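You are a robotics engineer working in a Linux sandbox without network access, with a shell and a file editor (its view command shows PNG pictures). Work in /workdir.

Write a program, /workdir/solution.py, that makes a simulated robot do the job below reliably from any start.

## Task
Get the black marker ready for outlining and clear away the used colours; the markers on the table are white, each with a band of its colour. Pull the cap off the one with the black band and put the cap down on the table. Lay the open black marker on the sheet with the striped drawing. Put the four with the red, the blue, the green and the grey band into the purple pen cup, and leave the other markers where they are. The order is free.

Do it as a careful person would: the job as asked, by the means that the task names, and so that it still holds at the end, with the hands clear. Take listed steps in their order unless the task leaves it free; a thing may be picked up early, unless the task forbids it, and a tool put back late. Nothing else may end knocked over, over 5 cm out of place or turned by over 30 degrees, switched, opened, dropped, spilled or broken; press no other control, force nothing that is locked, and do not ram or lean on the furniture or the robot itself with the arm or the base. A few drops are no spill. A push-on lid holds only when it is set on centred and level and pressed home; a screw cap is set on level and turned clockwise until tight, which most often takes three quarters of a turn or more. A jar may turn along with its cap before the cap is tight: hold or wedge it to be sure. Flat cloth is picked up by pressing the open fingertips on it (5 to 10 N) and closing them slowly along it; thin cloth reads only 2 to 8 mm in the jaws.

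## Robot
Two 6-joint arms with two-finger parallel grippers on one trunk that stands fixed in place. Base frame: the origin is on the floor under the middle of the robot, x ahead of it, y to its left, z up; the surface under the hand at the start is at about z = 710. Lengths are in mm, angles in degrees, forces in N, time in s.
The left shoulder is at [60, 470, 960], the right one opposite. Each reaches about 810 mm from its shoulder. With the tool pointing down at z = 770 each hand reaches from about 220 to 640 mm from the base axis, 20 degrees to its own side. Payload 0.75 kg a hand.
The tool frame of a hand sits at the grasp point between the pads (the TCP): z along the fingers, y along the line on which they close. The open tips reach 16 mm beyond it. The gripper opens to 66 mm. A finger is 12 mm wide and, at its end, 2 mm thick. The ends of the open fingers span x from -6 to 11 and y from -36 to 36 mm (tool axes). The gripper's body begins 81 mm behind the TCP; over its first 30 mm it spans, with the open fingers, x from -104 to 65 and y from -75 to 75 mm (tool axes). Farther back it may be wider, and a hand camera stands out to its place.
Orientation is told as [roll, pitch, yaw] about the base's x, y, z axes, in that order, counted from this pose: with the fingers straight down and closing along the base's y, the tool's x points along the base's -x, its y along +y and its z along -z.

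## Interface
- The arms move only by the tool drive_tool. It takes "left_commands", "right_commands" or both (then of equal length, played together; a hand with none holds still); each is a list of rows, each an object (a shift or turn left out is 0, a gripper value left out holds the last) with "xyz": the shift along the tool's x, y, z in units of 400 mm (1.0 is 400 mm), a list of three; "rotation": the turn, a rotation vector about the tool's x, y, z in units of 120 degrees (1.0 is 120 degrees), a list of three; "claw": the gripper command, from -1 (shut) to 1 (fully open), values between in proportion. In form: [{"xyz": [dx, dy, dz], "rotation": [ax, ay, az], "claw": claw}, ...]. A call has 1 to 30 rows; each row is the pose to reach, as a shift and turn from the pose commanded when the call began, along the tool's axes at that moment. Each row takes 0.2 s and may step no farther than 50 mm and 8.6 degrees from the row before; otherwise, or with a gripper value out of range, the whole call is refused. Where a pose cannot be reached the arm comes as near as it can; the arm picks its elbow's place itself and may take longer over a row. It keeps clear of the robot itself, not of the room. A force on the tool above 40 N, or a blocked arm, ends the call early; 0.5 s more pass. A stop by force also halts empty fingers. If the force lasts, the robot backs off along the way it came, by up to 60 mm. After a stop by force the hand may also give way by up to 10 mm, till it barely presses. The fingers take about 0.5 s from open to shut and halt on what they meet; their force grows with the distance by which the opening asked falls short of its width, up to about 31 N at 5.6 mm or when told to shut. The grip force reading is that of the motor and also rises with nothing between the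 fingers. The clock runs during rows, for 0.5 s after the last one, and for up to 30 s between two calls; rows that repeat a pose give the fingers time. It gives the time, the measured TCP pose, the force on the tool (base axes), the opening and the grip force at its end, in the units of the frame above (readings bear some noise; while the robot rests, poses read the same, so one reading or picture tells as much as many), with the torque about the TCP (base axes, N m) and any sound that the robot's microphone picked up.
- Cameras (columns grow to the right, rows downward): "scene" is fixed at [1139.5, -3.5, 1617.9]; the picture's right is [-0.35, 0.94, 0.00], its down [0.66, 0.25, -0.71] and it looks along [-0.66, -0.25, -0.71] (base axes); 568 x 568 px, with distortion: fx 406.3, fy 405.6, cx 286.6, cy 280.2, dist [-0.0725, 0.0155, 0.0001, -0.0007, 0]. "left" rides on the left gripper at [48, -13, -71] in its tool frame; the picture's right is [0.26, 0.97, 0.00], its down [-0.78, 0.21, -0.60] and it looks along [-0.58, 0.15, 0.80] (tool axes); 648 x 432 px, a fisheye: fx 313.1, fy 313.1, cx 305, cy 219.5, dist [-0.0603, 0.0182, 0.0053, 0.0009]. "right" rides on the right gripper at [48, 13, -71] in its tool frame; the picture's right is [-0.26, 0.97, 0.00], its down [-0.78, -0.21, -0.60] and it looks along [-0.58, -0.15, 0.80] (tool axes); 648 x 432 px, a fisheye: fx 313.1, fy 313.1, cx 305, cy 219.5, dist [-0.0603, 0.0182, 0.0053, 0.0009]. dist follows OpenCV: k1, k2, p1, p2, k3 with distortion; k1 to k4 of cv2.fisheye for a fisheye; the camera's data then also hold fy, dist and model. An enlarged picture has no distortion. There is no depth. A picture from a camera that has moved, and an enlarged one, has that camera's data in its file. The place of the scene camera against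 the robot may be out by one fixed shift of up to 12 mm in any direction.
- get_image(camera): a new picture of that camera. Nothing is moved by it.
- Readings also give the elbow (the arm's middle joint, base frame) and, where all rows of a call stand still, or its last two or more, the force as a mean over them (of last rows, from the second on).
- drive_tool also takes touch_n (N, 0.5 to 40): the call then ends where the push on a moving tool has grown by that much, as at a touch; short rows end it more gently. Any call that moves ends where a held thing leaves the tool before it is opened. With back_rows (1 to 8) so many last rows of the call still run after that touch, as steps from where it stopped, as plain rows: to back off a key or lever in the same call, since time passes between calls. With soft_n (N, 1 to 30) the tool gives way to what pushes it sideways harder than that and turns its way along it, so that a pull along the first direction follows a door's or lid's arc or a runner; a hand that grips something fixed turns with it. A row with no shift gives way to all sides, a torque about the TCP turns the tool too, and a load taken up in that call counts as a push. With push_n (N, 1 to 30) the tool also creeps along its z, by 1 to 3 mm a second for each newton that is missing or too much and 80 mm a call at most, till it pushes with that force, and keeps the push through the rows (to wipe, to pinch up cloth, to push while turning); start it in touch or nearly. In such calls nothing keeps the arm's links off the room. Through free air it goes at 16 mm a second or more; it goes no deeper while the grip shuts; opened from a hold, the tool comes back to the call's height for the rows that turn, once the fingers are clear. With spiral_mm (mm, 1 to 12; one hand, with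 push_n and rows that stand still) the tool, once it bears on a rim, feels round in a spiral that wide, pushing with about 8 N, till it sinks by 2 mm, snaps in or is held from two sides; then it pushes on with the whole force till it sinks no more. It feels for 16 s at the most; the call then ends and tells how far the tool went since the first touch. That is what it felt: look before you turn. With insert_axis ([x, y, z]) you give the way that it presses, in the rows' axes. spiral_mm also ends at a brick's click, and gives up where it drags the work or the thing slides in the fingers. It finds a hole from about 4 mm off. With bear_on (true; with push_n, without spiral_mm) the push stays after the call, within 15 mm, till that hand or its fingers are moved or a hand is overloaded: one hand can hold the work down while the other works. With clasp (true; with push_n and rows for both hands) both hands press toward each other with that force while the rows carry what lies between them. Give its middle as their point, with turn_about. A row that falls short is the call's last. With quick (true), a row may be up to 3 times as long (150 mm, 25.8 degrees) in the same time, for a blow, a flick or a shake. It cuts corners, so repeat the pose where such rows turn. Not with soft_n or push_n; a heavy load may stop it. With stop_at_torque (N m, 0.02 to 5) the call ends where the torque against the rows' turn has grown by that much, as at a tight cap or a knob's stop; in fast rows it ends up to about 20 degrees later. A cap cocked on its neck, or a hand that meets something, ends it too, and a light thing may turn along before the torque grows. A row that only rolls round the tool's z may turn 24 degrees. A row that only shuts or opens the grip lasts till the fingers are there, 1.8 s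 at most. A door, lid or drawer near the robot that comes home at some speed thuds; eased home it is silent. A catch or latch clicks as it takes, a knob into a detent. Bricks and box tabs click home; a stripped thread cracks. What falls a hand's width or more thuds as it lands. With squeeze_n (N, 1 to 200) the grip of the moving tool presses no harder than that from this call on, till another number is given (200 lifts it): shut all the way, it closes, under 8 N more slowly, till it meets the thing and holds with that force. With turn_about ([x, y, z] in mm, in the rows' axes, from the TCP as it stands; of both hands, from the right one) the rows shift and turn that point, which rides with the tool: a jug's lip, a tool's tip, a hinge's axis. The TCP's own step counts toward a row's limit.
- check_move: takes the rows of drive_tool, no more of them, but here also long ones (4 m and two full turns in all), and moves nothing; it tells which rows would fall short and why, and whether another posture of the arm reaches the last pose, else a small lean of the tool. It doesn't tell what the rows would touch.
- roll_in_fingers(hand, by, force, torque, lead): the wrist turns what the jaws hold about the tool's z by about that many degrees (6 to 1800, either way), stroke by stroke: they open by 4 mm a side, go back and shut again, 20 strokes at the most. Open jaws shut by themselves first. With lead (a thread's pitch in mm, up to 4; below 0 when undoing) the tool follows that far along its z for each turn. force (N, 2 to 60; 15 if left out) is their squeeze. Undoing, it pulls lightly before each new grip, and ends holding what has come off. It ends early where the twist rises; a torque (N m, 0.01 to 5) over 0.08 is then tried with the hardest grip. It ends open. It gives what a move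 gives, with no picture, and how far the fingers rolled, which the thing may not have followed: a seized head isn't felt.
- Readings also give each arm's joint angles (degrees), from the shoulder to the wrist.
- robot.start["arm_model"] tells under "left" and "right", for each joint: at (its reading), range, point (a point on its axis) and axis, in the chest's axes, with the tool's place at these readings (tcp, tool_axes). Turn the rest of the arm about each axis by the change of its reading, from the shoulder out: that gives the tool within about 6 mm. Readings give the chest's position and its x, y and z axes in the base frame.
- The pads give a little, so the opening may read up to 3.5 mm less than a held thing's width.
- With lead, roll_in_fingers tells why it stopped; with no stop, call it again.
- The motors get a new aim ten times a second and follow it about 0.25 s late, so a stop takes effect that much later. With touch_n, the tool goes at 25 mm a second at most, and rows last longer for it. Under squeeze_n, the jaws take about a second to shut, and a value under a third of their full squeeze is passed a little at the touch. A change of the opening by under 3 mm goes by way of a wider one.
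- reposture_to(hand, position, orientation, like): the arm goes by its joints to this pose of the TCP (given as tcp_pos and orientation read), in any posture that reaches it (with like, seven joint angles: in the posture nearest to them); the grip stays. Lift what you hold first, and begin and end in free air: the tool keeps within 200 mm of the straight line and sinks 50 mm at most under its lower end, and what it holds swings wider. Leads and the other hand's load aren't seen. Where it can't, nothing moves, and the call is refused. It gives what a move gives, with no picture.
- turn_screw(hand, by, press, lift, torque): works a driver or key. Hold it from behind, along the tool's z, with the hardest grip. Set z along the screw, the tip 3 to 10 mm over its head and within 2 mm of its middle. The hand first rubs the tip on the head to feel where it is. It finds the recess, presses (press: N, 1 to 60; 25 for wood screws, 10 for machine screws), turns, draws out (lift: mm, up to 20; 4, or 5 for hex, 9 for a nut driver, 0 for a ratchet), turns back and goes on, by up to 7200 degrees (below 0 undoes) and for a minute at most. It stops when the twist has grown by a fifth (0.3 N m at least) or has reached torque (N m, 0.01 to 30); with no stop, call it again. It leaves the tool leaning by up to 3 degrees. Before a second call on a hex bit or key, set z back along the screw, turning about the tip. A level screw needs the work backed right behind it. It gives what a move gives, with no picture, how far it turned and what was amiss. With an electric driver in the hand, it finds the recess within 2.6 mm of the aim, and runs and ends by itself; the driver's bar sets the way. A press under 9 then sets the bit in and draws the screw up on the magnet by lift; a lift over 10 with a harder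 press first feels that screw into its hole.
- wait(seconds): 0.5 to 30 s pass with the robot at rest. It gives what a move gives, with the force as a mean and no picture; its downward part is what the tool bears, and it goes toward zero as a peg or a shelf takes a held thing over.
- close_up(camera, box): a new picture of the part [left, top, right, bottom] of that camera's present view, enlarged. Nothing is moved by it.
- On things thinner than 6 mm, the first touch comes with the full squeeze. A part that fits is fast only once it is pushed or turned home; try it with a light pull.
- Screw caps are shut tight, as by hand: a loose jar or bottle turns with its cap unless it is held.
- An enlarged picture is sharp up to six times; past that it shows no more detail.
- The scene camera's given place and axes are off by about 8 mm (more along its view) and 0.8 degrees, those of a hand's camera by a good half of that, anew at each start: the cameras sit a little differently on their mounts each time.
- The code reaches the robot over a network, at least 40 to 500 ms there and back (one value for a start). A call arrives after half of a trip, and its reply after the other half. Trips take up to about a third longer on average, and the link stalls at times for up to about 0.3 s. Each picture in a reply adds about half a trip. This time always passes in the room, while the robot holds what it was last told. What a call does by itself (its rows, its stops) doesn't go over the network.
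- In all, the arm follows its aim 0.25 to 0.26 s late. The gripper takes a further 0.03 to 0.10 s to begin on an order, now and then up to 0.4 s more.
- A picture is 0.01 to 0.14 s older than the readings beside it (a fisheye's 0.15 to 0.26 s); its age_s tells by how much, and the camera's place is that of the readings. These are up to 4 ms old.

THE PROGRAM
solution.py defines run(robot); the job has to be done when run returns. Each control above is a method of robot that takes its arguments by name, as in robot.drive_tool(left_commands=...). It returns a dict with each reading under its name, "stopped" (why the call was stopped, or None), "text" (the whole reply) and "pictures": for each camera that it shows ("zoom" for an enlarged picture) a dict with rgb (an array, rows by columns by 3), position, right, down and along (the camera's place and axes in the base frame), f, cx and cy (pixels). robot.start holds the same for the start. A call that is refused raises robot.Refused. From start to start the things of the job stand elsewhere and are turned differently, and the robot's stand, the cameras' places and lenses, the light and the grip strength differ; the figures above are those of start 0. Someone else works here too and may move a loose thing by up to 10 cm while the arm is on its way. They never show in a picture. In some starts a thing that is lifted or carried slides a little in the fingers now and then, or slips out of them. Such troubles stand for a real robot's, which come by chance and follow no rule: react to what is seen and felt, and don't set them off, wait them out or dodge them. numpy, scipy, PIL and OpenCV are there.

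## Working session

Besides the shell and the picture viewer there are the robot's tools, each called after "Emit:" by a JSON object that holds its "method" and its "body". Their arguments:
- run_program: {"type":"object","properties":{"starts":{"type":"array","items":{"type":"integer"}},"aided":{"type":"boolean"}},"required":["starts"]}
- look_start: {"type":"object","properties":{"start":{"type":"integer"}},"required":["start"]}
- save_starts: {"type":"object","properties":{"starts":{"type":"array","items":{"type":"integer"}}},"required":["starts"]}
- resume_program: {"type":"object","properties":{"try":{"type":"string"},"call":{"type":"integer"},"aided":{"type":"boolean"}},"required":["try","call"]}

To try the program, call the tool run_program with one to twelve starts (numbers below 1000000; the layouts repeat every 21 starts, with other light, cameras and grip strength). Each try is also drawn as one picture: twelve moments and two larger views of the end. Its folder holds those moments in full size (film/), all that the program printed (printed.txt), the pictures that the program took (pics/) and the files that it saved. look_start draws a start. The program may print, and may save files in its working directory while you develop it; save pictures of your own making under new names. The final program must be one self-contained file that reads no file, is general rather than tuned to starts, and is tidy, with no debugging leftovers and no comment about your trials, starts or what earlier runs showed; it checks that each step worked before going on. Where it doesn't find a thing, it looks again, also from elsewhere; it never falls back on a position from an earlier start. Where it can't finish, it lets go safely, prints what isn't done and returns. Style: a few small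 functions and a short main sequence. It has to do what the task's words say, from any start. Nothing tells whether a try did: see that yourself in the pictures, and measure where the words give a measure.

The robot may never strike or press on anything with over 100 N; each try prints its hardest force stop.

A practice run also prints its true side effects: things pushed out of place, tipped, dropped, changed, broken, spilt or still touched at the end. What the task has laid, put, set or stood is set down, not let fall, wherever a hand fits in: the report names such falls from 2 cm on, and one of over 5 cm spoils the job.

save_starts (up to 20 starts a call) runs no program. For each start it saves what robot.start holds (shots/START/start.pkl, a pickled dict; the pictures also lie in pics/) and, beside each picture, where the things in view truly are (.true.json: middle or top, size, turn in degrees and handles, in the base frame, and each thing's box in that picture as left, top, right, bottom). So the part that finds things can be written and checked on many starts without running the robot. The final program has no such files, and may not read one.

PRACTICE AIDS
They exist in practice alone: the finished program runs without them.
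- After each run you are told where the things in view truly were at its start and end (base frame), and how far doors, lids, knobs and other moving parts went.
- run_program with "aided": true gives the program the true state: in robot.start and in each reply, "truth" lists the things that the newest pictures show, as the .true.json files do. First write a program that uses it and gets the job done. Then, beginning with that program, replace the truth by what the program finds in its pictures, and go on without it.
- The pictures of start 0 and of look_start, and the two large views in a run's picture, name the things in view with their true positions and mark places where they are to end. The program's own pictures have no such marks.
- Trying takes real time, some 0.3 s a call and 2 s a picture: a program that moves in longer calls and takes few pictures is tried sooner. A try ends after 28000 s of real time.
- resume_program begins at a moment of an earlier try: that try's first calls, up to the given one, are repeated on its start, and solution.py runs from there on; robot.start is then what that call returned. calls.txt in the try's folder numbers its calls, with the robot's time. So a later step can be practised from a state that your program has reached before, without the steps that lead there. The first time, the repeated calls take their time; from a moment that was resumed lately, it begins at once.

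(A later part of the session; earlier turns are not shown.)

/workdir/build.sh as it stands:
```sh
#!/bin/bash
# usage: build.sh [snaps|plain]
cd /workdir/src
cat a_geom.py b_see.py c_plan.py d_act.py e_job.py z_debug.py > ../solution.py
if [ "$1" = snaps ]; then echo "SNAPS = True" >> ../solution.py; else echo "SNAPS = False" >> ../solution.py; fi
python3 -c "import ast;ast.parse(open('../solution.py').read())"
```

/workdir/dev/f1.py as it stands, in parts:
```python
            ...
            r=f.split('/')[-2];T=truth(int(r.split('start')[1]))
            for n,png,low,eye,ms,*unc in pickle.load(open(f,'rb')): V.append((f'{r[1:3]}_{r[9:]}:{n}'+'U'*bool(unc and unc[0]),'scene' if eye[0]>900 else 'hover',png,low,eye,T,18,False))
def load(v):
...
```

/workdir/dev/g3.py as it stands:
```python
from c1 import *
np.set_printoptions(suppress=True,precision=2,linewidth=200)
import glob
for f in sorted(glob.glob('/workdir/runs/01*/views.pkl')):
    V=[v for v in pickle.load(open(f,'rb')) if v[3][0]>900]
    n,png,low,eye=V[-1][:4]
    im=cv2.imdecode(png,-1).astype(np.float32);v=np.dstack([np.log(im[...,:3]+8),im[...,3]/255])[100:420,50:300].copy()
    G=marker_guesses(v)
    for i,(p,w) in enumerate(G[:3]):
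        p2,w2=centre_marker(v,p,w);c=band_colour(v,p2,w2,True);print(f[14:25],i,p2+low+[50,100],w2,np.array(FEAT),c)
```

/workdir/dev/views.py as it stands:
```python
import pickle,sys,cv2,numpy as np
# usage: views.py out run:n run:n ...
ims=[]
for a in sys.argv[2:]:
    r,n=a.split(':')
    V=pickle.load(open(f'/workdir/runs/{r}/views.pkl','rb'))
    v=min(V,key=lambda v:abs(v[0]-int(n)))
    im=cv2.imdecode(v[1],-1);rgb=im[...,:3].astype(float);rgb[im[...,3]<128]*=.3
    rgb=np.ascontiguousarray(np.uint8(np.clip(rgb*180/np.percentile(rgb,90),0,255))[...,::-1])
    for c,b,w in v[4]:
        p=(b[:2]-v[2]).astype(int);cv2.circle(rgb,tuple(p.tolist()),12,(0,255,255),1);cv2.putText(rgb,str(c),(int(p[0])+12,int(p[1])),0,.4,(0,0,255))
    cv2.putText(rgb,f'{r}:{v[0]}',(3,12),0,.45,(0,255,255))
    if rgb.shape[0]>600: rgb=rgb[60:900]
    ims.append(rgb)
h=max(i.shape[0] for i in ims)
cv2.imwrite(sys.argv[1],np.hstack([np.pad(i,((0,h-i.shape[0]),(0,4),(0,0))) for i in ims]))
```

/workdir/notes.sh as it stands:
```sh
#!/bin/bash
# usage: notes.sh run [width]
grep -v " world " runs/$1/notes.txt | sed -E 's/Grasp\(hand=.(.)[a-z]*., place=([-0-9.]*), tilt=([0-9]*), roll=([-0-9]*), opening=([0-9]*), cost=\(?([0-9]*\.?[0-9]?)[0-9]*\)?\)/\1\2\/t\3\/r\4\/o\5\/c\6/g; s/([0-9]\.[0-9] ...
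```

```bash
cd /workdir; ./notes.sh 011_start3; ./notes.sh 011_start10; ls runs/011_start3; ls runs/011_start3/pics | wc -l; awk '{print $2,$3}' runs/011_start3/calls.txt | head -5; head -c 1500 runs/011_start3/calls.txt
```

```text
[111 199s] calibration [10.4 13.2 10.7 0.8 0.3 0.1 1. 0.2 -0.6 -2.3 -1.2 2.9 0.8 3.2 -3.5 -0.2 -0.2 0. 0.8 -0. -0.2 -0.6 -2. 1.5 -2.8 -0.8 -1.7 0.5 -0.2 0. ] 0.39 [121, 108, 112, 111, 80, 119, 82, 79, 105, 84, 115, 131, 95, 105] 4
[131 228s] sight blue l21.0/t32/r12/o36/c3.9 [('blue', ([ 1. , -2.2, 0. ]), (-0.49))]
[153 251s] lower [18.4 15.4 15.4 15.4 15.4] [ 7.8 6.6 7.8 10.9] [ 1.3 -2.5 15.2] [5.1, -10.1, 5.7]
[153 251s] tips -3.16
[154 252s] grip 11.3 33.5 [1.9 0.6 1.7]
[162 265s] cup (0.0, ([1., 0., 0.]), 15) [-0.6 0.7 0. ]
[191 287s] lower [20.4 14.3 8.8 4. -0.1] [5.5 5.2 5. 5.4] [ 1.3 -0.5 -0.1] [1.9, -0.7, 5.4]
[211 302s] PRINT Done: put the blue marker into the cup
[222 302s] shift Marker(colour='grey', band=([290., 175., 716.]), way=([-0.2, 1. , 0. ]))
[229 337s] sight grey l-40.0/t12/r0/o36/c3.3 [('grey', ([ 1.3, -4.2, 0. ]), (-0.49))]
[247 355s] lower [24.5 24.3 23.4 27.9 25.5] [1.8 1.1 4.8 5.3] [-0.3 -0.6 25. ] [-16.9, 14.1, 2.5]
[247 355s] tips 12.20
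[247 355s] PRINT the left fingers did not come down on the table
[265 369s] shift Marker(colour='grey', band=([290., 175., 716.]), way=([-0.2, 1. , 0. ]))
[274 397s] sight grey l-40.0/t12/r0/o36/c3.3 [('grey', ([ 1.9, -2.4, 0. ]), (0.49))]
[290 413s] lower [18.5 15.9 14. 11.3 11.3] [ 5.3 4.2 7.1 10.1] [ 0. -0.1 11.3] [-14.9, 10.6, 5.0]
[290 413s] tips -1.44
[291 415s] grip 11.1 33.0 [-0. 0.9 -0.6]
[315 443s] lower [18.7 17.3 15.5 12.7 11. ] [ 3.7 4.7 5.3 10.1] [ 0.1 1.5 10.9] [2.6, -1.1, 3.5]
[315 443s] tips -1.94
[344 483s] sight grey l-76.0/t22/r-12/o36/c1.1 [('grey', ([ 2.8, -2.9, 0. ]), (0.0))]
[359 499s] lower [25. 25.1 25.2 25.3 24.6] [-2.8 0.1 2.2 3.7] [ 0.6 -1.6 24.7] [-4.4, 5.8, -0.1]
[359 499s] tips 6.72
[359 499s] PRINT the left fingers did not come down on the table
[382 536s] sight grey l-76.0/t22/r-12/o36/c1.1 [('grey', ([ 2.8, -2.8, 0. ]), (0.0))]
[400 554s] lower [21.6 18.4 16.3 15.5 15.5] [ 4.6 4.4 8. 11.7] [-0.6 -0.2 15.4] [2.0, -4.4, 4.5]
[400 554s] tips -2.62
[401 555s] grip 11.3 33.2 [-0.3 0.5 3.1]
[410 574s] cup (0.0, ([1., 0., 0.]), 15) [-0. 0.1 0. ]
[440 597s] lower [21.3 16.5 9.4 2.3 -0.4] [4.9 4.8 5.2 4.7] [ 0.4 -0.8 -0.4] [-0.6, 0.9, 4.7]
[460 611s] PRINT Done: put the grey marker into the cup
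[479 644s] sight red l21.0/t12/r0/o36/c0.9 [('red', ([ 1.3, -3.3, 0. ]), (-0.49))]
[501 665s] lower [18.4 16.2 12. 10.9 10.9] [ 4.4 5.2 7.1 10.9] [ 0.5 0. 10.9] [11.2, -12.0, 4.8]
[501 665s] tips -1.82
[502 667s] grip 11.8 32.1 [ 0.1 0.8 -1. ]
[510 680s] cup (0.8, ([1., 0., 0.]), 15) [ 0.1 -0.1 0. ]
[538 701s] lower [22.2 16.6 10.1 4.5 -0.2] [5. 5.8 5.8 4.9] [ 1.3 -1.4 -0.2] [-1.2, -1.1, 4.9]
[558 715s] PRINT Done: put the red marker into the cup
[575 745s] sight green l21.0/t22/r0/o36/c0.4 [('green', ([ 1.8, -4.5, 0. ]), (-7.95e-16))]
[590 759s] lower [24.6 22.8 18.9 16.1 12.8] [ 4.9 6.2 7.4 11.9] [-2.6 -0.2 12.9] [5.0, -0.5, -5.7]
[590 759s] tips -0.58
[591 761s] grip 11.8 31.4 [-3.2 -0.3 1. ]
[597 770s] cup (0.0, ([1., 0., 0.]), 15) [-0.3 0.5 0. ]
[630 795s] lower [20.4 14.6 6.9 1.8 -0.7] [5.1 6. 5.1 4. ] [ 0.1 0.1 -0.7] [0.7, 2.8, 4.0]
[650 809s] PRINT Done: put the green marker into the cup
[661 809s] shift Marker(colour='black', band=([290., 75., 716.]), way=([-0.2, 1. , 0. ]))
[668 842s] sight black r-76.0/t22/r0/o36/c0.0 [('black', ([-1. , 0.8, 0. ]), (-0.99))]
[689 861s] lower [19.7 15.6 13.8 13.6 13.5] [ 7. 6.9 9.9 11.9] [ 2. -0.6 13.5] [-10.5, -6.4, 5.9]
[689 861s] tips 0.15
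[690 863s] grip 11.6 33.4 [0.9 0.2 1.4]
[706 877s] lower [24.9 26.3 26.9 26.8 27.2] [-4.5 -3. -0.5 1.1] [-0.1 1.6 27.5] [-2.1, -0.8, -3.3]
[706 877s] tips 14.29
[734 910s] sight black l21.0/t40/r0/o36/c2.1 [('black', ([ 2.3, -2.6, 0. ]), (0.49))]
[744 929s] sight black r-76.0/t22/r0/o36/c0.5 [('black', ([-1.2, -2. , 0. ]), (-1.49))]
[766 950s] lower [21.4 19.2 16.2 14.1 12.5] [ 5.2 4.8 6. 10.2] [-1.2 -0.7 12.4] [-2.2, -2.0, 1.6]
[766 950s] tips -0.91
[767 952s] grip 11.6 32.8 [-1.7 -0.4 0.8]
[788 977s] lower [17.5 16.9 14.4 12.6 12.6] [ 4.8 6.1 11. 20.3] [-1.1 0.2 12.6] [-5.0, 5.2, 5.3]
[788 977s] tips -1.36
[789 979s] grip 12.0 32.2 [1.5 1.2 0.5]
[790 983s] SOUND heard pop
[791 984s] pull [-8.8 44. -0. ] [3.2, -7.6, 0.5] 12.0 11.6
[821 1021s] lower [20. 17.3 15.3 14. 13.8] [ 6.7 5.9 9.2 13.9] [-0.2 -0.1 13.7] [-4.8, -1.9, 5.3]
[821 1021s] tips 0.42
[841 1035s] PRINT Done: uncap the black marker and lay it on the sheet
[106 199s] calibration [ 6.1 1.9 -3.7 -0.3 0.3 0.6 -0.2 0.3 0.2 2. -0.1 1.7 1.4 0.6 -5.2 -0.1 -0.2 0. -2.5 -0.5 -0.2 7.1 0.7 -0.6 1.5 0.5 9.7 0.2 0.2 -0. ] 0.37 [148, 132, 115, 60, 92, 122, 73, 68, 158, 74, 171, 63, 67, 38] 471 58
[126 229s] sight blue r21.0/t22/r0/o36/c3.4 [('blue', ([ 3.7, -1.6, 0. ]), (0.0))]
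[146 248s] lower [20.1 18. 16.5 15.4 15.3] [ 6.7 4.5 8.6 10.3] [ 1.3 0. 15.2] [-3.6, -4.5, 6.1]
[146 248s] tips 1.96
[147 250s] grip 11.8 25.0 [ 1. -1.7 3.2]
[154 263s] cup ((1.19), ([0.9, 0.5, 0. ]), 15) [-0. -0. 0.]
[188 290s] lower [20.4 14. 10.1 3.6 -0. ] [5.1 3.5 4.6 4.2] [ 0.8 0.4 -0. ] [1.7, 5.5, 4.2]
[210 308s] PRINT Done: put the blue marker into the cup
[230 343s] sight grey r21.0/t22/r12/o36/c1.8 [('grey', ([6.2, 0.8, 0. ]), (0.49))]
[247 360s] lower [21.8 19.1 19.7 19.5 19.5] [ 9.2 2.1 6.7 12.2] [ 1. 0.6 19.5] [-10.3, -10.2, 6.3]
[247 360s] tips 1.36
[248 362s] grip 11.7 25.0 [-1. 0.1 5. ]
[254 370s] cup ((1.25), ([0.9, 0.5, 0. ]), 15) [0. 0. 0.]
[285 395s] lower [21.9 15.9 11.7 5.4 -1.3] [4.7 5.4 4.7 3.3] [-0.4 0.2 -1.3] [-1.2, -8.2, 3.3]
[307 413s] PRINT Done: put the grey marker into the cup
[325 445s] sight red r21.0/t12/r22/o26/c9.2 [('red', ([2.6, 1.6, 0. ]), (-0.99))]
[345 472s] lower [25. 25. 25.1 25.1 25.6] [-1.4 0.8 0.2 4.8] [ 0.4 1.2 25.9] [-7.2, -9.2, 1.7]
[345 472s] tips 6.50
[345 472s] PRINT the right fingers did not come down on the table
[370 510s] sight red r21.0/t12/r22/o26/c9.2 [('red', ([2.6, 1.4, 0. ]), (-0.99))]
[392 540s] lower [24.1 22.9 19.7 19.8 19.8] [ 2.5 5.3 8.8 10.8] [ 0.4 0.3 19.7] [8.0, 8.8, 4.8]
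[392 540s] tips 0.24
[393 541s] grip 10.6 22.2 [-0.3 0.9 7.5]
[400 551s] cup (1.13, ([0.9, 0.5, 0. ]), 15) [-0.5 -0. 0. ]
[433 578s] lower [20.2 17.8 11.5 6.6 -3.7] [4. 4.4 3.2 5.8] [ 0.3 -0.5 -3.7] [-2.3, -7.7, 5.8]
[455 596s] PRINT Done: put the red marker into the cup
[472 626s] sight green l21.0/t22/r0/o36/c1.0 [('green', ([-0.7, 1. , 0. ]), (-0.49))]
[492 645s] lower [20.1 16.4 14.6 11.7 10.1] [ 5.3 6.9 7.4 14.9] [-0.1 0.3 10.1] [1.9, -1.3, -1.2]
[492 645s] tips -3.16
[493 647s] grip 11.6 24.7 [-0.1 0.8 -1.8]
[499 657s] cup (0.0, ([1., 0., 0.]), 15) [-0.1 0. 0. ]
[527 678s] lower [24. 18. 11.5 4.6 0.7] [7. 5.9 6. 4.9] [ 1.6 -0.1 0.7] [1.4, -1.6, 4.9]
[547 692s] PRINT Done: put the green marker into the cup
[558 692s] shift Marker(colour='black', band=([315., 75., 716.]), way=([-0.2, 1. , 0. ]))
[565 726s] sight black r-76.0/t22/r0/o36/c0.0 [('black', ([ 2.8, -0.6, 0. ]), (-1.99))]
[586 745s] lower [21.1 20.6 18.2 16. 16. ] [ 5. 5.2 7.4 11.8] [ 1.2 -0.8 16. ] [-6.5, -3.9, 7.5]
[586 745s] tips 2.73
[587 746s] grip 11.4 24.9 [ 1.1 -0.2 3.9]
[605 763s] lower [19.6 19.1 16.3 14.7 14.7] [ 6.1 4.4 6. 10.3] [ 0.3 0.9 14.6] [-3.8, -6.0, 3.5]
[605 763s] tips 1.39
[632 796s] sight black l21.0/t40/r0/o36/c2.0 [('black', ([-0.2, -0.6, 0. ]), (-0.99))]
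[642 816s] sight black r-76.0/t22/r0/o36/c0.5 [('black', ([3.2, 2.9, 0. ]), (-1.49))]
[662 835s] lower [17.6 17.4 14.8 14.8 14.7] [ 4.8 5.8 9.6 13. ] [ 1. 0.7 14.7] [-3.5, -7.3, 6.7]
[662 835s] tips 1.41
[663 837s] grip 11.6 23.9 [0.9 1.1 2.7]
[684 862s] lower [16.4 14.4 12.3 11.9 11.9] [ 9. 8.1 12.1 22.2] [ 0.7 -0.4 11.8] [-7.6, 10.4, 9.2]
[684 862s] tips -2.18
[685 864s] grip 12.0 23.8 [ 2.3 -0.8 -0.2]
[686 868s] SOUND heard pop
[687 868s] pull [-8.1 45. -0. ] [5.9, -8.6, 0.1] 12.0 11.6
[715 904s] lower [22. 21.2 18.9 16.8 15.5] [ 5.9 4.6 6.7 12. ] [-1.2 -0. 15.4] [-4.6, -0.9, 2.3]
[715 904s] tips 2.08
[736 920s] PRINT Done: uncap the black marker and lay it on the sheet
calls.txt
dump.pkl
film
film.png
notes.txt
pics
printed.txt
snap_166_over.jpg
snap_197_out.jpg
snap_319_lay.jpg
snap_414_over.jpg
snap_446_out.jpg
snap_514_over.jpg
snap_544_out.jpg
snap_601_over.jpg
snap_636_out.jpg
snap_710_lay.jpg
snap_795_pulled.jpg
snap_825_lay.jpg
solution.py
views.pkl
534
4.6 s
6.2 s
6.9 s
11.5 s
12.9 s
1 4.6 s drive_tool
2 6.2 s drive_tool
3 6.9 s drive_tool
4 11.5 s drive_tool
5 12.9 s drive_tool
6 13.7 s drive_tool
7 13.8 s get_image
8 13.9 s close_up
9 14.0 s close_up
10 14.2 s close_up
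11 14.3 s close_up
12 14.4 s close_up
13 14.5 s close_up
14 14.7 s close_up
15 14.8 s close_up
16 22.0 s drive_tool
17 26.5 s drive_tool
18 27.7 s drive_tool
19 28.5 s drive_tool
20 29.9 s wait
21 30.0 s close_up
22 35.0 s drive_tool
23 36.2 s drive_tool
24 37.0 s drive_tool
25 38.6 s wait
26 38.6 s close_up
27 44.0 s drive_tool
28 46.0 s drive_tool
29 46.7 s drive_tool
30 48.1 s wait
31 48.2 s close_up
32 53.5 s drive_tool
33 55.0 s drive_tool
34 55.8 s drive_tool
35 57.2 s wait
36 57.3 s close_up
37 62.4 s drive_tool
38 64.6 s drive_tool
39 65.4 s drive_tool
40 66.2 s drive_tool
41 66.9 s drive_tool
42 68.3 s wait
43 68.4 s close_up
44 73.5 s drive_tool
45 74.9 s drive_tool
46 75.7 s drive_tool
47 77.0 s wait
48 77.1 s close_up
49 82.4 s drive_tool
50 83.3 s drive_tool
51 84.1 s drive_tool
52 84.9 s drive_tool
53 85.7 s drive_tool
54 86.5 s drive_tool
55 87.8 s wait
56 87.9 s close_up
57 93.2 s drive_tool
58 97.8 s drive_tool
59 101.5 s drive_tool
60 102.3 s drive_tool
61 107.0 s drive_tool
62 111.6 s drive_tool
63 114.5 s drive_tool
64 115.2 s drive_tool
65 116.6 s wait
66 116.7 s close_up
67 122.1 s drive_tool
68 126.7 s drive_tool
69 128.2 s drive_tool
70 129.1 s drive_tool
71 130.5 s wait
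72 130.6 s close_up
73 135.9 s drive_tool
74 137.1 s drive_tool
75 137.9 s drive_tool
76 139.3 
```

```bash
cd /workdir; ./build.sh; cat dev/c1.py; sed -i 's/v\[3\]\[0\]>900/v[3][2]>1300/' dev/g3.py; sed -i "s/'scene' if eye\[0\]>900/'scene' if eye[2]>1300/" dev/f1.py; cd dev; python3 g3.py
```

```text
import pickle,json,time,sys
exec(open('/workdir/src/a_geom.py').read()+open('/workdir/src/b_see.py').read())
np.set_printoptions(suppress=True,precision=0,linewidth=160)
if __name__=='__main__':
  low,high=np.array([190,-560]),np.array([720,420]);tiles=[]
  for i in range(21):
    s=pickle.load(open(f'/workdir/shots/{i}/start.pkl','rb'));c=s['pictures']['scene']
    tr=json.load(open(f'/workdir/shots/{i}/pics/000_scene.true.json'));tr={t['name']:t for t in (tr if isinstance(tr,list) else tr['things'])}
    cup=find_cup(c,low,high);v=top_view([c],low,high);sh=find_sheet(v,low)
    print(i,'cup',None if cup is None else cup-tr['pen cup']['centre']+[0,0,49],'sheet',None if sh is None else (sh[:3,3]-tr['striped drawing']['centre'],sh[:2,0]*100))
    im=np.uint8(np.clip(np.exp(v[...,:3])-8,0,255)).copy()
    if sh is not None: cv2.polylines(im,[np.int32(apply(sh,[[148,105,0],[-148,105,0],[-148,-105,0],[148,-105,0]])[:,:2]-low)],True,(255,255,0),2)
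    if cup is not None: cv2.circle(im,tuple(np.int32(cup[:2]-low)),33,(0,255,0),2)
    tiles.append(cv2.resize(im,None,fx=.38,fy=.38,interpolation=cv2.INTER_AREA))
  cv2.imwrite('/tmp/o.png',np.vstack([np.hstack(tiles[k:k+7]) for k in (0,7,14)])[...,::-1])
010_start2/ 0 [ 437.32 -338.96] [-0.37  0.93] [ 0.52  0.18  0.18  0.11  0.38  0.29 -0.01 -0.13 -0.99] None
010_start2/ 1 [ 395.18 -181.52] [-0.98 -0.21] [ 0.45  0.39  0.3   0.26  0.47  0.21 -0.03 -0.    0.09] None
010_start2/ 2 [ 393.67 -182.54] [-0.96 -0.28] [ 0.39  0.22  0.15 -0.01 -0.01  0.07  0.8   0.45  0.02] None
010_start6/ 0 [ 359.21 -359.54] [-0.02 -1.  ] [ 0.97  0.79  0.04  0.06  0.17  0.32  0.17  0.14 -1.35] [-1.35 -0.01  0.12]
010_start6/ 1 [ 358.32 -359.57] [-0.1  -0.99] [ 0.41  0.54  0.05  0.23  1.1   0.28  0.27  0.12 -1.31] None
010_start6/ 2 [ 359.35 -359.51] [-0.01 -1.  ] [ 0.97  0.74  0.04  0.04  0.16  0.33  0.28  0.2  -1.36] [-1.36 -0.01  0.12]
011_start1/ 0 [ 356.61 -249.5 ] [0.09 1.  ] [ 0.72  1.01  0.02  0.21  0.89  0.3  -0.12  0.   -1.38] None
011_start1/ 1 [ 356.59 -249.54] [0.09 1.  ] [ 0.72  0.99  0.02  0.22  0.91  0.29 -0.12  0.01 -1.38] None
011_start1/ 2 [ 356.71 -249.53] [0.08 1.  ] [ 0.8   1.31  0.02  0.1   0.32  0.29 -0.03 -0.03 -1.39] [-1.39  0.03  0.07]
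011_start10 0 [ 359.03 -233.74] [-0.13  0.99] [ 0.57  0.84  0.12  0.33  0.69  0.08 -0.09 -0.03 -1.43] None
011_start10 1 [ 359.32 -233.65] [-0.07  1.  ] [ 0.92  1.13  0.03  0.24  0.34  0.16 -0.31 -0.16 -1.48] [-1.48  0.04  0.01]
011_start10 2 [ 359.12 -233.71] [-0.1   0.99] [ 0.7   0.94  0.04  0.54  0.9   0.11  0.32  0.18 -1.43] None
011_start19 0 [ 362.43 -240.55] [-0.02  1.  ] [ 0.81  1.15  0.04  0.41  0.81  0.17 -0.04 -0.03 -1.57] [-1.57  0.05 -0.02]
011_start19 1 [ 362.37 -240.51] [-0.01  1.  ] [ 0.88  1.03  0.04  0.43  0.87  0.17  0.1   0.06 -1.57] [-1.57  0.05 -0.02]
011_start19 2 [ 362.37 -240.51] [-0.02  1.  ] [ 0.82  1.14  0.04  0.39  0.81  0.18 -0.04 -0.03 -1.57] [-1.57  0.05 -0.02]
011_start3/ 0 [ 366.12 -185.6 ] [-0.02  1.  ] [ 0.98  2.09  0.03 -0.07 -0.04  0.23 -0.11 -0.1  -1.62] [-1.62  0.12  0.03]
011_start3/ 1 [ 366.04 -185.58] [-0.03  1.  ] [ 0.93  2.1   0.03 -0.02 -0.01  0.18 -0.5  -0.46 -1.62] [-1.62  0.12  0.03]
011_start3/ 2 [ 366.44 -185.63] [-0.  1.] [ 0.93  1.93  0.03 -0.1  -0.08  0.3   0.08  0.06 -1.62] [-1.62  0.12  0.03]
```

```bash
cd /workdir; python3 dev/views.py /tmp/v.png 011_start1:688 011_start3:841 011_start10:736 010_start6:2000
```

```text
(no output)
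```

View /tmp/v.png

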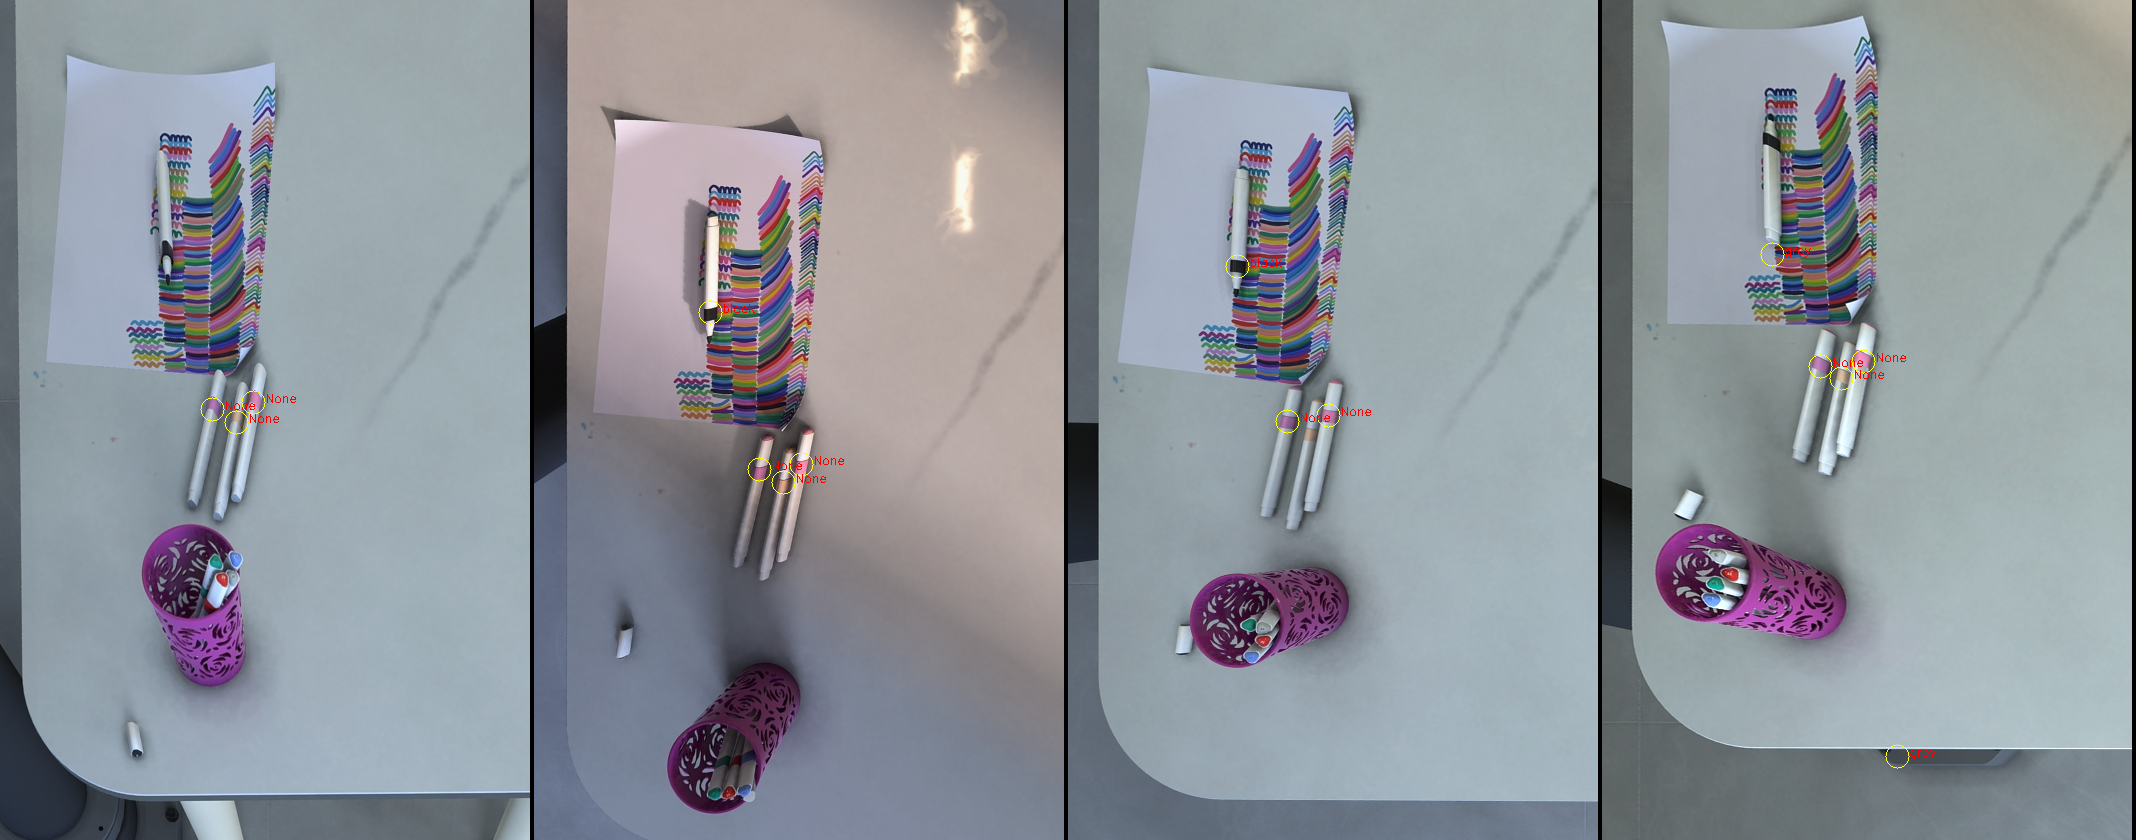

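```bash
cd /workdir; for r in runs/01*; do echo $r $(stat -c '%y' $r/solution.py $r/notes.txt $r/film.png | cut -c12-19) $(wc -l < $r/calls.txt); done; cat runs/011_start19/pics/001_scene.json 2>/dev/null || ls runs/011_start19/pics | head -5; ./notes.sh 011_start19 | grep -v search | head -60
```

```text
runs/010_start2 14:16:21 14:28:46 00:00:00 495
runs/010_start6 14:16:25 14:27:49 00:00:00 537
runs/011_start1 14:42:59 15:32:35 00:00:00 861
runs/011_start10 14:43:05 15:09:11 00:00:00 736
runs/011_start19 14:43:06 15:52:51 00:00:00 1968
runs/011_start3 14:43:07 15:11:45 00:00:00 841
000_left.json
000_left.png
000_right.json
000_right.png
000_scene.json
[104 192s] calibration [-5.2 -7. -1.7 -0.3 -0.6 0.1 -0. 0.1 -0.2 0.7 1.7 -0.6 8.6 -1.9 -3.6 0.1 -0. -0. 1.6 -0.3 0.1 -3.8 0.3 0.8 -3.7 -1.6 0.5 0.5 -0.1 0. ] 0.30 [228, 218, 167, 94, 138, 173, 140, 118, 76, 96, 86, 150, 105, 94] 5
[122 221s] sight blue r21.0/t22/r0/o36/c2.9 [('blue', ([0.7, 0. , 0. ]), (6.36e-15))]
[138 236s] lower [18.9 16. 15.8 15.8 15.9] [ 6.6 7.7 10. 12.9] [ 1. 0.4 16. ] [-11.4, -14.7, 6.6]
[138 236s] tips 2.70
[139 238s] grip 12.1 20.8 [0.1 1.3 3.8]
[145 247s] cup (1.16, ([-0.3, 1. , 0. ]), 15) [-0.4 0.2 0. ]
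[155 254s] lower [131.4 128. 127.3 127.8 127. ] [-1.8 -0.2 0.3 4. ] [ -4.8 13.2 125.6] [2.9, 5.0, 0.1]
[159 256s] cup (1.16, ([-0.3, 1. , 0. ]), 15) [ 0.1 -0.1 0. ]
[189 280s] lower [24.9 19. 12.9 8.1 1.3] [4.2 4.8 3.3 5.2] [-1.2 1.3 1.3] [3.1, 3.2, 5.2]
[211 297s] PRINT Done: put the blue marker into the cup
[232 332s] sight grey l-76.0/t40/r0/o36/c1.4 [('grey', ([ 2.2, -3. , 0. ]), (-5.56e-15))]
[253 353s] lower [17.1 17. 13.8 13.6 13.4] [ 6.6 7.7 10.1 13.6] [ 1.8 0.8 13.3] [-2.9, 3.3, 5.8]
[253 353s] tips -0.54
[254 355s] grip 11.4 21.0 [2. 0.9 1.4]
[260 365s] cup (0.0, ([1., 0., 0.]), 15) [-0.2 0.1 0. ]
[291 389s] lower [24.7 17.9 12. 6.3 0.9] [4.4 6.5 6.3 4.9] [ 0. -0.6 0.9] [0.6, -3.6, 4.9]
[311 403s] PRINT Done: put the grey marker into the cup
[322 403s] shift Marker(colour='red', band=([465., 25., 716.]), way=([ 0.2, -1. , 0. ]))
[353 460s] lower [22.3 17.7 16.2 13.1 12.1] [ 3.8 3.5 5.9 10.1] [-1. 0.8 12.1] [-1.3, 4.3, 4.3]
[353 460s] tips -1.24
[354 462s] grip 11.8 20.9 [-0.8 0.3 0. ]
[374 487s] lower [19.6 18.6 14.5 12.9 12.7] [ 4.7 4.5 7.5 11.1] [-0.2 -0.2 12.8] [-6.9, 2.8, 2.7]
[374 487s] tips -0.50
[401 523s] sight red l-76.0/t22/r0/o36/c0.0 [('red', ([ 0.1, -1.4, 0. ]), (-0.49))]
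[420 542s] lower [17.1 13.9 12.7 12.5 12.4] [ 6. 7.4 9.2 14.5] [-0.6 -0.8 12.5] [-11.5, 7.0, 8.4]
[420 542s] tips -0.79
[421 544s] grip 11.5 20.8 [-1.2 -0.6 0.5]
[430 558s] cup (1.0, ([ 0., -1., 0.]), 15) [-0.2 0.1 0. ]
[459 581s] lower [21.4 15.7 9.9 4.1 -0.1] [5.5 5.8 5.6 6.1] [-0.3 -0.4 -0.1] [1.1, -3.0, 6.1]
[535 731s] PRINT Done: put the red marker into the cup
[607 875s] sight green l21.0/t22/r12/o36/c1.1 [('green', ([ 2.5, -1.9, 0. ]), (-0.49))]
[623 892s] lower [25.3 22.8 21.4 19. 16.3] [ 7.2 5.8 5.1 12.8] [-1.6 0.9 16.6] [-5.2, -1.4, -1.1]
[623 892s] tips -1.52
[624 894s] grip 10.8 21.0 [-1.1 1.7 5. ]
[632 908s] cup (1.0, ([ 0., -1., 0.]), 15) None
[632 908s] PRINT the marker could not be brought into the cup
[648 928s] lower [25.2 22.7 20.9 17.4 16.9] [ 6.7 7.7 7. 14.3] [ 0.3 0.2 17. ] [-5.5, 0.7, 1.9]
[648 928s] tips 1.56
[729 1087s] sight green l21.0/t22/r12/o36/c1.1 [('green', ([ 2.5, -1.7, 0. ]), (5.16e-15))]
[747 1105s] lower [23.3 20.2 17.9 16.4 16.3] [ 8.1 8.7 11.1 19.1] [ 0.8 -0.4 16.5] [-5.1, 0.9, 5.8]
[747 1105s] tips -1.48
[748 1107s] grip 11.2 20.2 [0.7 0.5 4. ]
[754 1120s] cup (1.0, ([ 0., -1., 0.]), 15) None
[754 1120s] PRINT the marker could not be brought into the cup
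[771 1141s] lower [24.7 21.6 19.1 16.9 16.2] [ 5.4 7.3 7.6 14.8] [ 0.3 -0.5 16.3] [-3.5, -0.3, 0.6]
[771 1141s] tips 0.82
[852 1299s] sight green l21.0/t32/r0/o36/c1.6 [('green', ([ 2.5, -1.7, 0. ]), (0.49))]
[870 1319s] lower [22.2 19.1 16.2 13. 12.5] [ 8.7 8.4 8.3 14.7] [-0.2 -0.1 12.9] [-3.5, 0.5, 0.2]
[870 1319s] tips -0.82
[871 1321s] grip 11.8 20.2 [0.1 0.2 0.9]
[877 1335s] cup (0.5, ([0.7, 0.7, 0. ]), 15) None
[877 1335s] PRINT the marker could not be brought into the cup
[897 1360s] lower [22.3 19.2 16. 13.5 12.8] [ 6.7 8.4 8.5 19.3] [-0.8 0.2 12.9] [-3.7, 0.1, 0.2]
[897 1360s] tips -0.71
[979 1522s] sight green l21.0/t32/r0/o36/c1.6 [('green', ([ 2.5, -1.5, 0. ]), (0.49))]
[995 1539s] lower [21.5 18.9 16.4 14.1 12.7] [ 7.3 8.7 8.5 13. ] [-0.3 -0.3 13. ] [-1.7, 0.0, -2.0]
[995 1539s] tips -0.84
[996 1541s] grip 11.8 21.3 [-0.5 -0. 0.9]
[1002 1555s] cup (0.5, ([0.7, 0.7, 0. ]), 15) None
[1002 1555s] PRINT the marker could not be brought into the cup
```

```bash
cd /workdir; ./notes.sh 011_start19 | grep -v search | tail -32; cat runs/011_start19/pics/000_scene.json; ls runs/011_start19/pics | sed -n 7,12p;  cat runs/011_start19/pics/$(ls runs/011_start19/pics | grep zoom.json | head -1); cat runs/011_start19/pics/$(ls runs/011_start19/pics | grep scene.json | sed -n 2p)
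```

```text
[1478 2391s] STOPPED stopped in row 8 (left hand): the held thing left the tool; the commanded pose is now the [306.4, 274.1, 876.6] [4.6, -3.1, -0.6] [22.5, 3.2, 0.0, 128.6, 33.3, 52.5, -74.4]
[1478 2391s] SOUND heard thud, thud, thud
[1478 2391s] PRINT the marker slipped out of the left hand
[1478 2391s] PRINT Not done: put the green marker into the cup
[1547 2532s] shift Marker(colour='black', band=([490., 0., 716.]), way=([-0.2, 1. , 0. ]))
[1554 2546s] sight black r-76.0/t22/r0/o36/c0.0 [('black', ([-0.2, 0.5, 0. ]), (-1.99))]
[1569 2562s] lower [21.2 19. 15.6 15.2 15.1] [ 6. 6.4 9.9 12.2] [ 0.2 0.6 15.2] [-14.2, -6.0, 7.8]
[1569 2562s] tips 1.87
[1570 2563s] grip 11.7 20.8 [1. 0.7 3.3]
[1578 2573s] PRINT the right hand did not get to its place
[1599 2592s] lower [18.6 17.7 16.1 15.1 15. ] [ 8.2 7.3 10.2 12.7] [ 1.2 1. 15.2] [-8.4, -0.3, 6.1]
[1599 2592s] tips 1.96
[1675 2740s] shift Marker(colour='black', band=([490., 0., 716.]), way=([-0.2, 1. , 0. ]))
[1682 2755s] sight black r-76.0/t22/r0/o36/c0.0 [('black', ([-0.1, 1. , 0. ]), (-2.49))]
[1702 2774s] lower [22.3 19.2 18.4 15.6 15.3] [5.1 6.5 5.1 9.8] [ 0.7 0.4 15.3] [-5.6, -2.1, 5.6]
[1702 2774s] tips 2.08
[1703 2777s] grip 11.4 20.9 [0.6 0.3 3.3]
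[1724 2797s] lower [20.6 17.7 16. 15.9 15.9] [ 4. 4. 5.2 10.4] [ 0.5 0.6 16. ] [-14.8, -9.9, 5.5]
[1724 2797s] tips 2.77
[1807 2959s] sight black l21.0/t32/r0/o36/c0.6 [('black', ([ 0. , -1.5, 0. ]), (-0.49))]
[1819 2985s] sight black r-76.0/t32/r0/o36/c1.5 [('black', ([-0.7, 0.7, 0. ]), (-1.49))]
[1837 3004s] lower [20.9 20.5 17.2 16.5 16.6] [ 3.5 5.4 6.1 11.8] [ 0.6 0.1 16.7] [-12.9, -8.6, 6.2]
[1837 3004s] tips 2.85
[1838 3006s] grip 11.6 21.0 [0.8 0.5 4.5]
[1861 3033s] lower [17. 14. 13.1 13. 12.9] [ 8.1 6.3 8.5 11.1] [ 1. -2. 13.] [-3.2, 2.9, 5.0]
[1861 3033s] tips -0.60
[1862 3035s] grip 11.9 20.7 [ 0.9 -1.7 1. ]
[1863 3038s] SOUND heard pop
[1864 3039s] pull [-10.2 42.9 -0. ] [8.3, -12.9, -0.3] 11.9 11.7
[1892 3076s] lower [21.6 19.8 17.9 15.1 15.1] [ 7.4 6.6 7.4 13.5] [ 0.5 -0.5 15. ] [-2.1, -0.3, 1.6]
[1892 3076s] tips 1.30
[1968 3226s] PRINT Done: uncap the black marker and lay it on the sheet
{"position": [1171.7, -229.1, 1643.3], "right": [-0.0801, 0.9968, 0.0], "down": [0.6788, 0.0545, -0.7323], "along": [-0.7299, -0.0586, -0.681], "f": 427.6, "cx": 286.6, "cy": 280.2, "fy": 426.8, "dist": [-0.0725, 0.0155, 0.0001, -0.0007, 0], "model": "radial", "age_s": 0.03}009_scene.json
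009_scene.png
010_zoom.json
010_zoom.png
011_zoom.json
011_zoom.png
{"position": [1171.7, -229.1, 1643.3], "right": [-0.0801, 0.9968, 0.0], "down": [0.6788, 0.0545, -0.7323], "along": [-0.7299, -0.0586, -0.681], "f": 2112.1, "cx": 510.9, "cy": 115.3, "age_s": 0.037}{"position": [1171.7, -229.1, 1643.3], "right": [-0.0801, 0.9968, 0.0], "down": [0.6788, 0.0545, -0.7323], "along": [-0.7299, -0.0586, -0.681], "f": 427.6, "cx": 286.6, "cy": 280.2, "fy": 426.8, "dist": [-0.0725, 0.0155, 0.0001, -0.0007, 0], "model": "radial", "age_s": 0.024}
```

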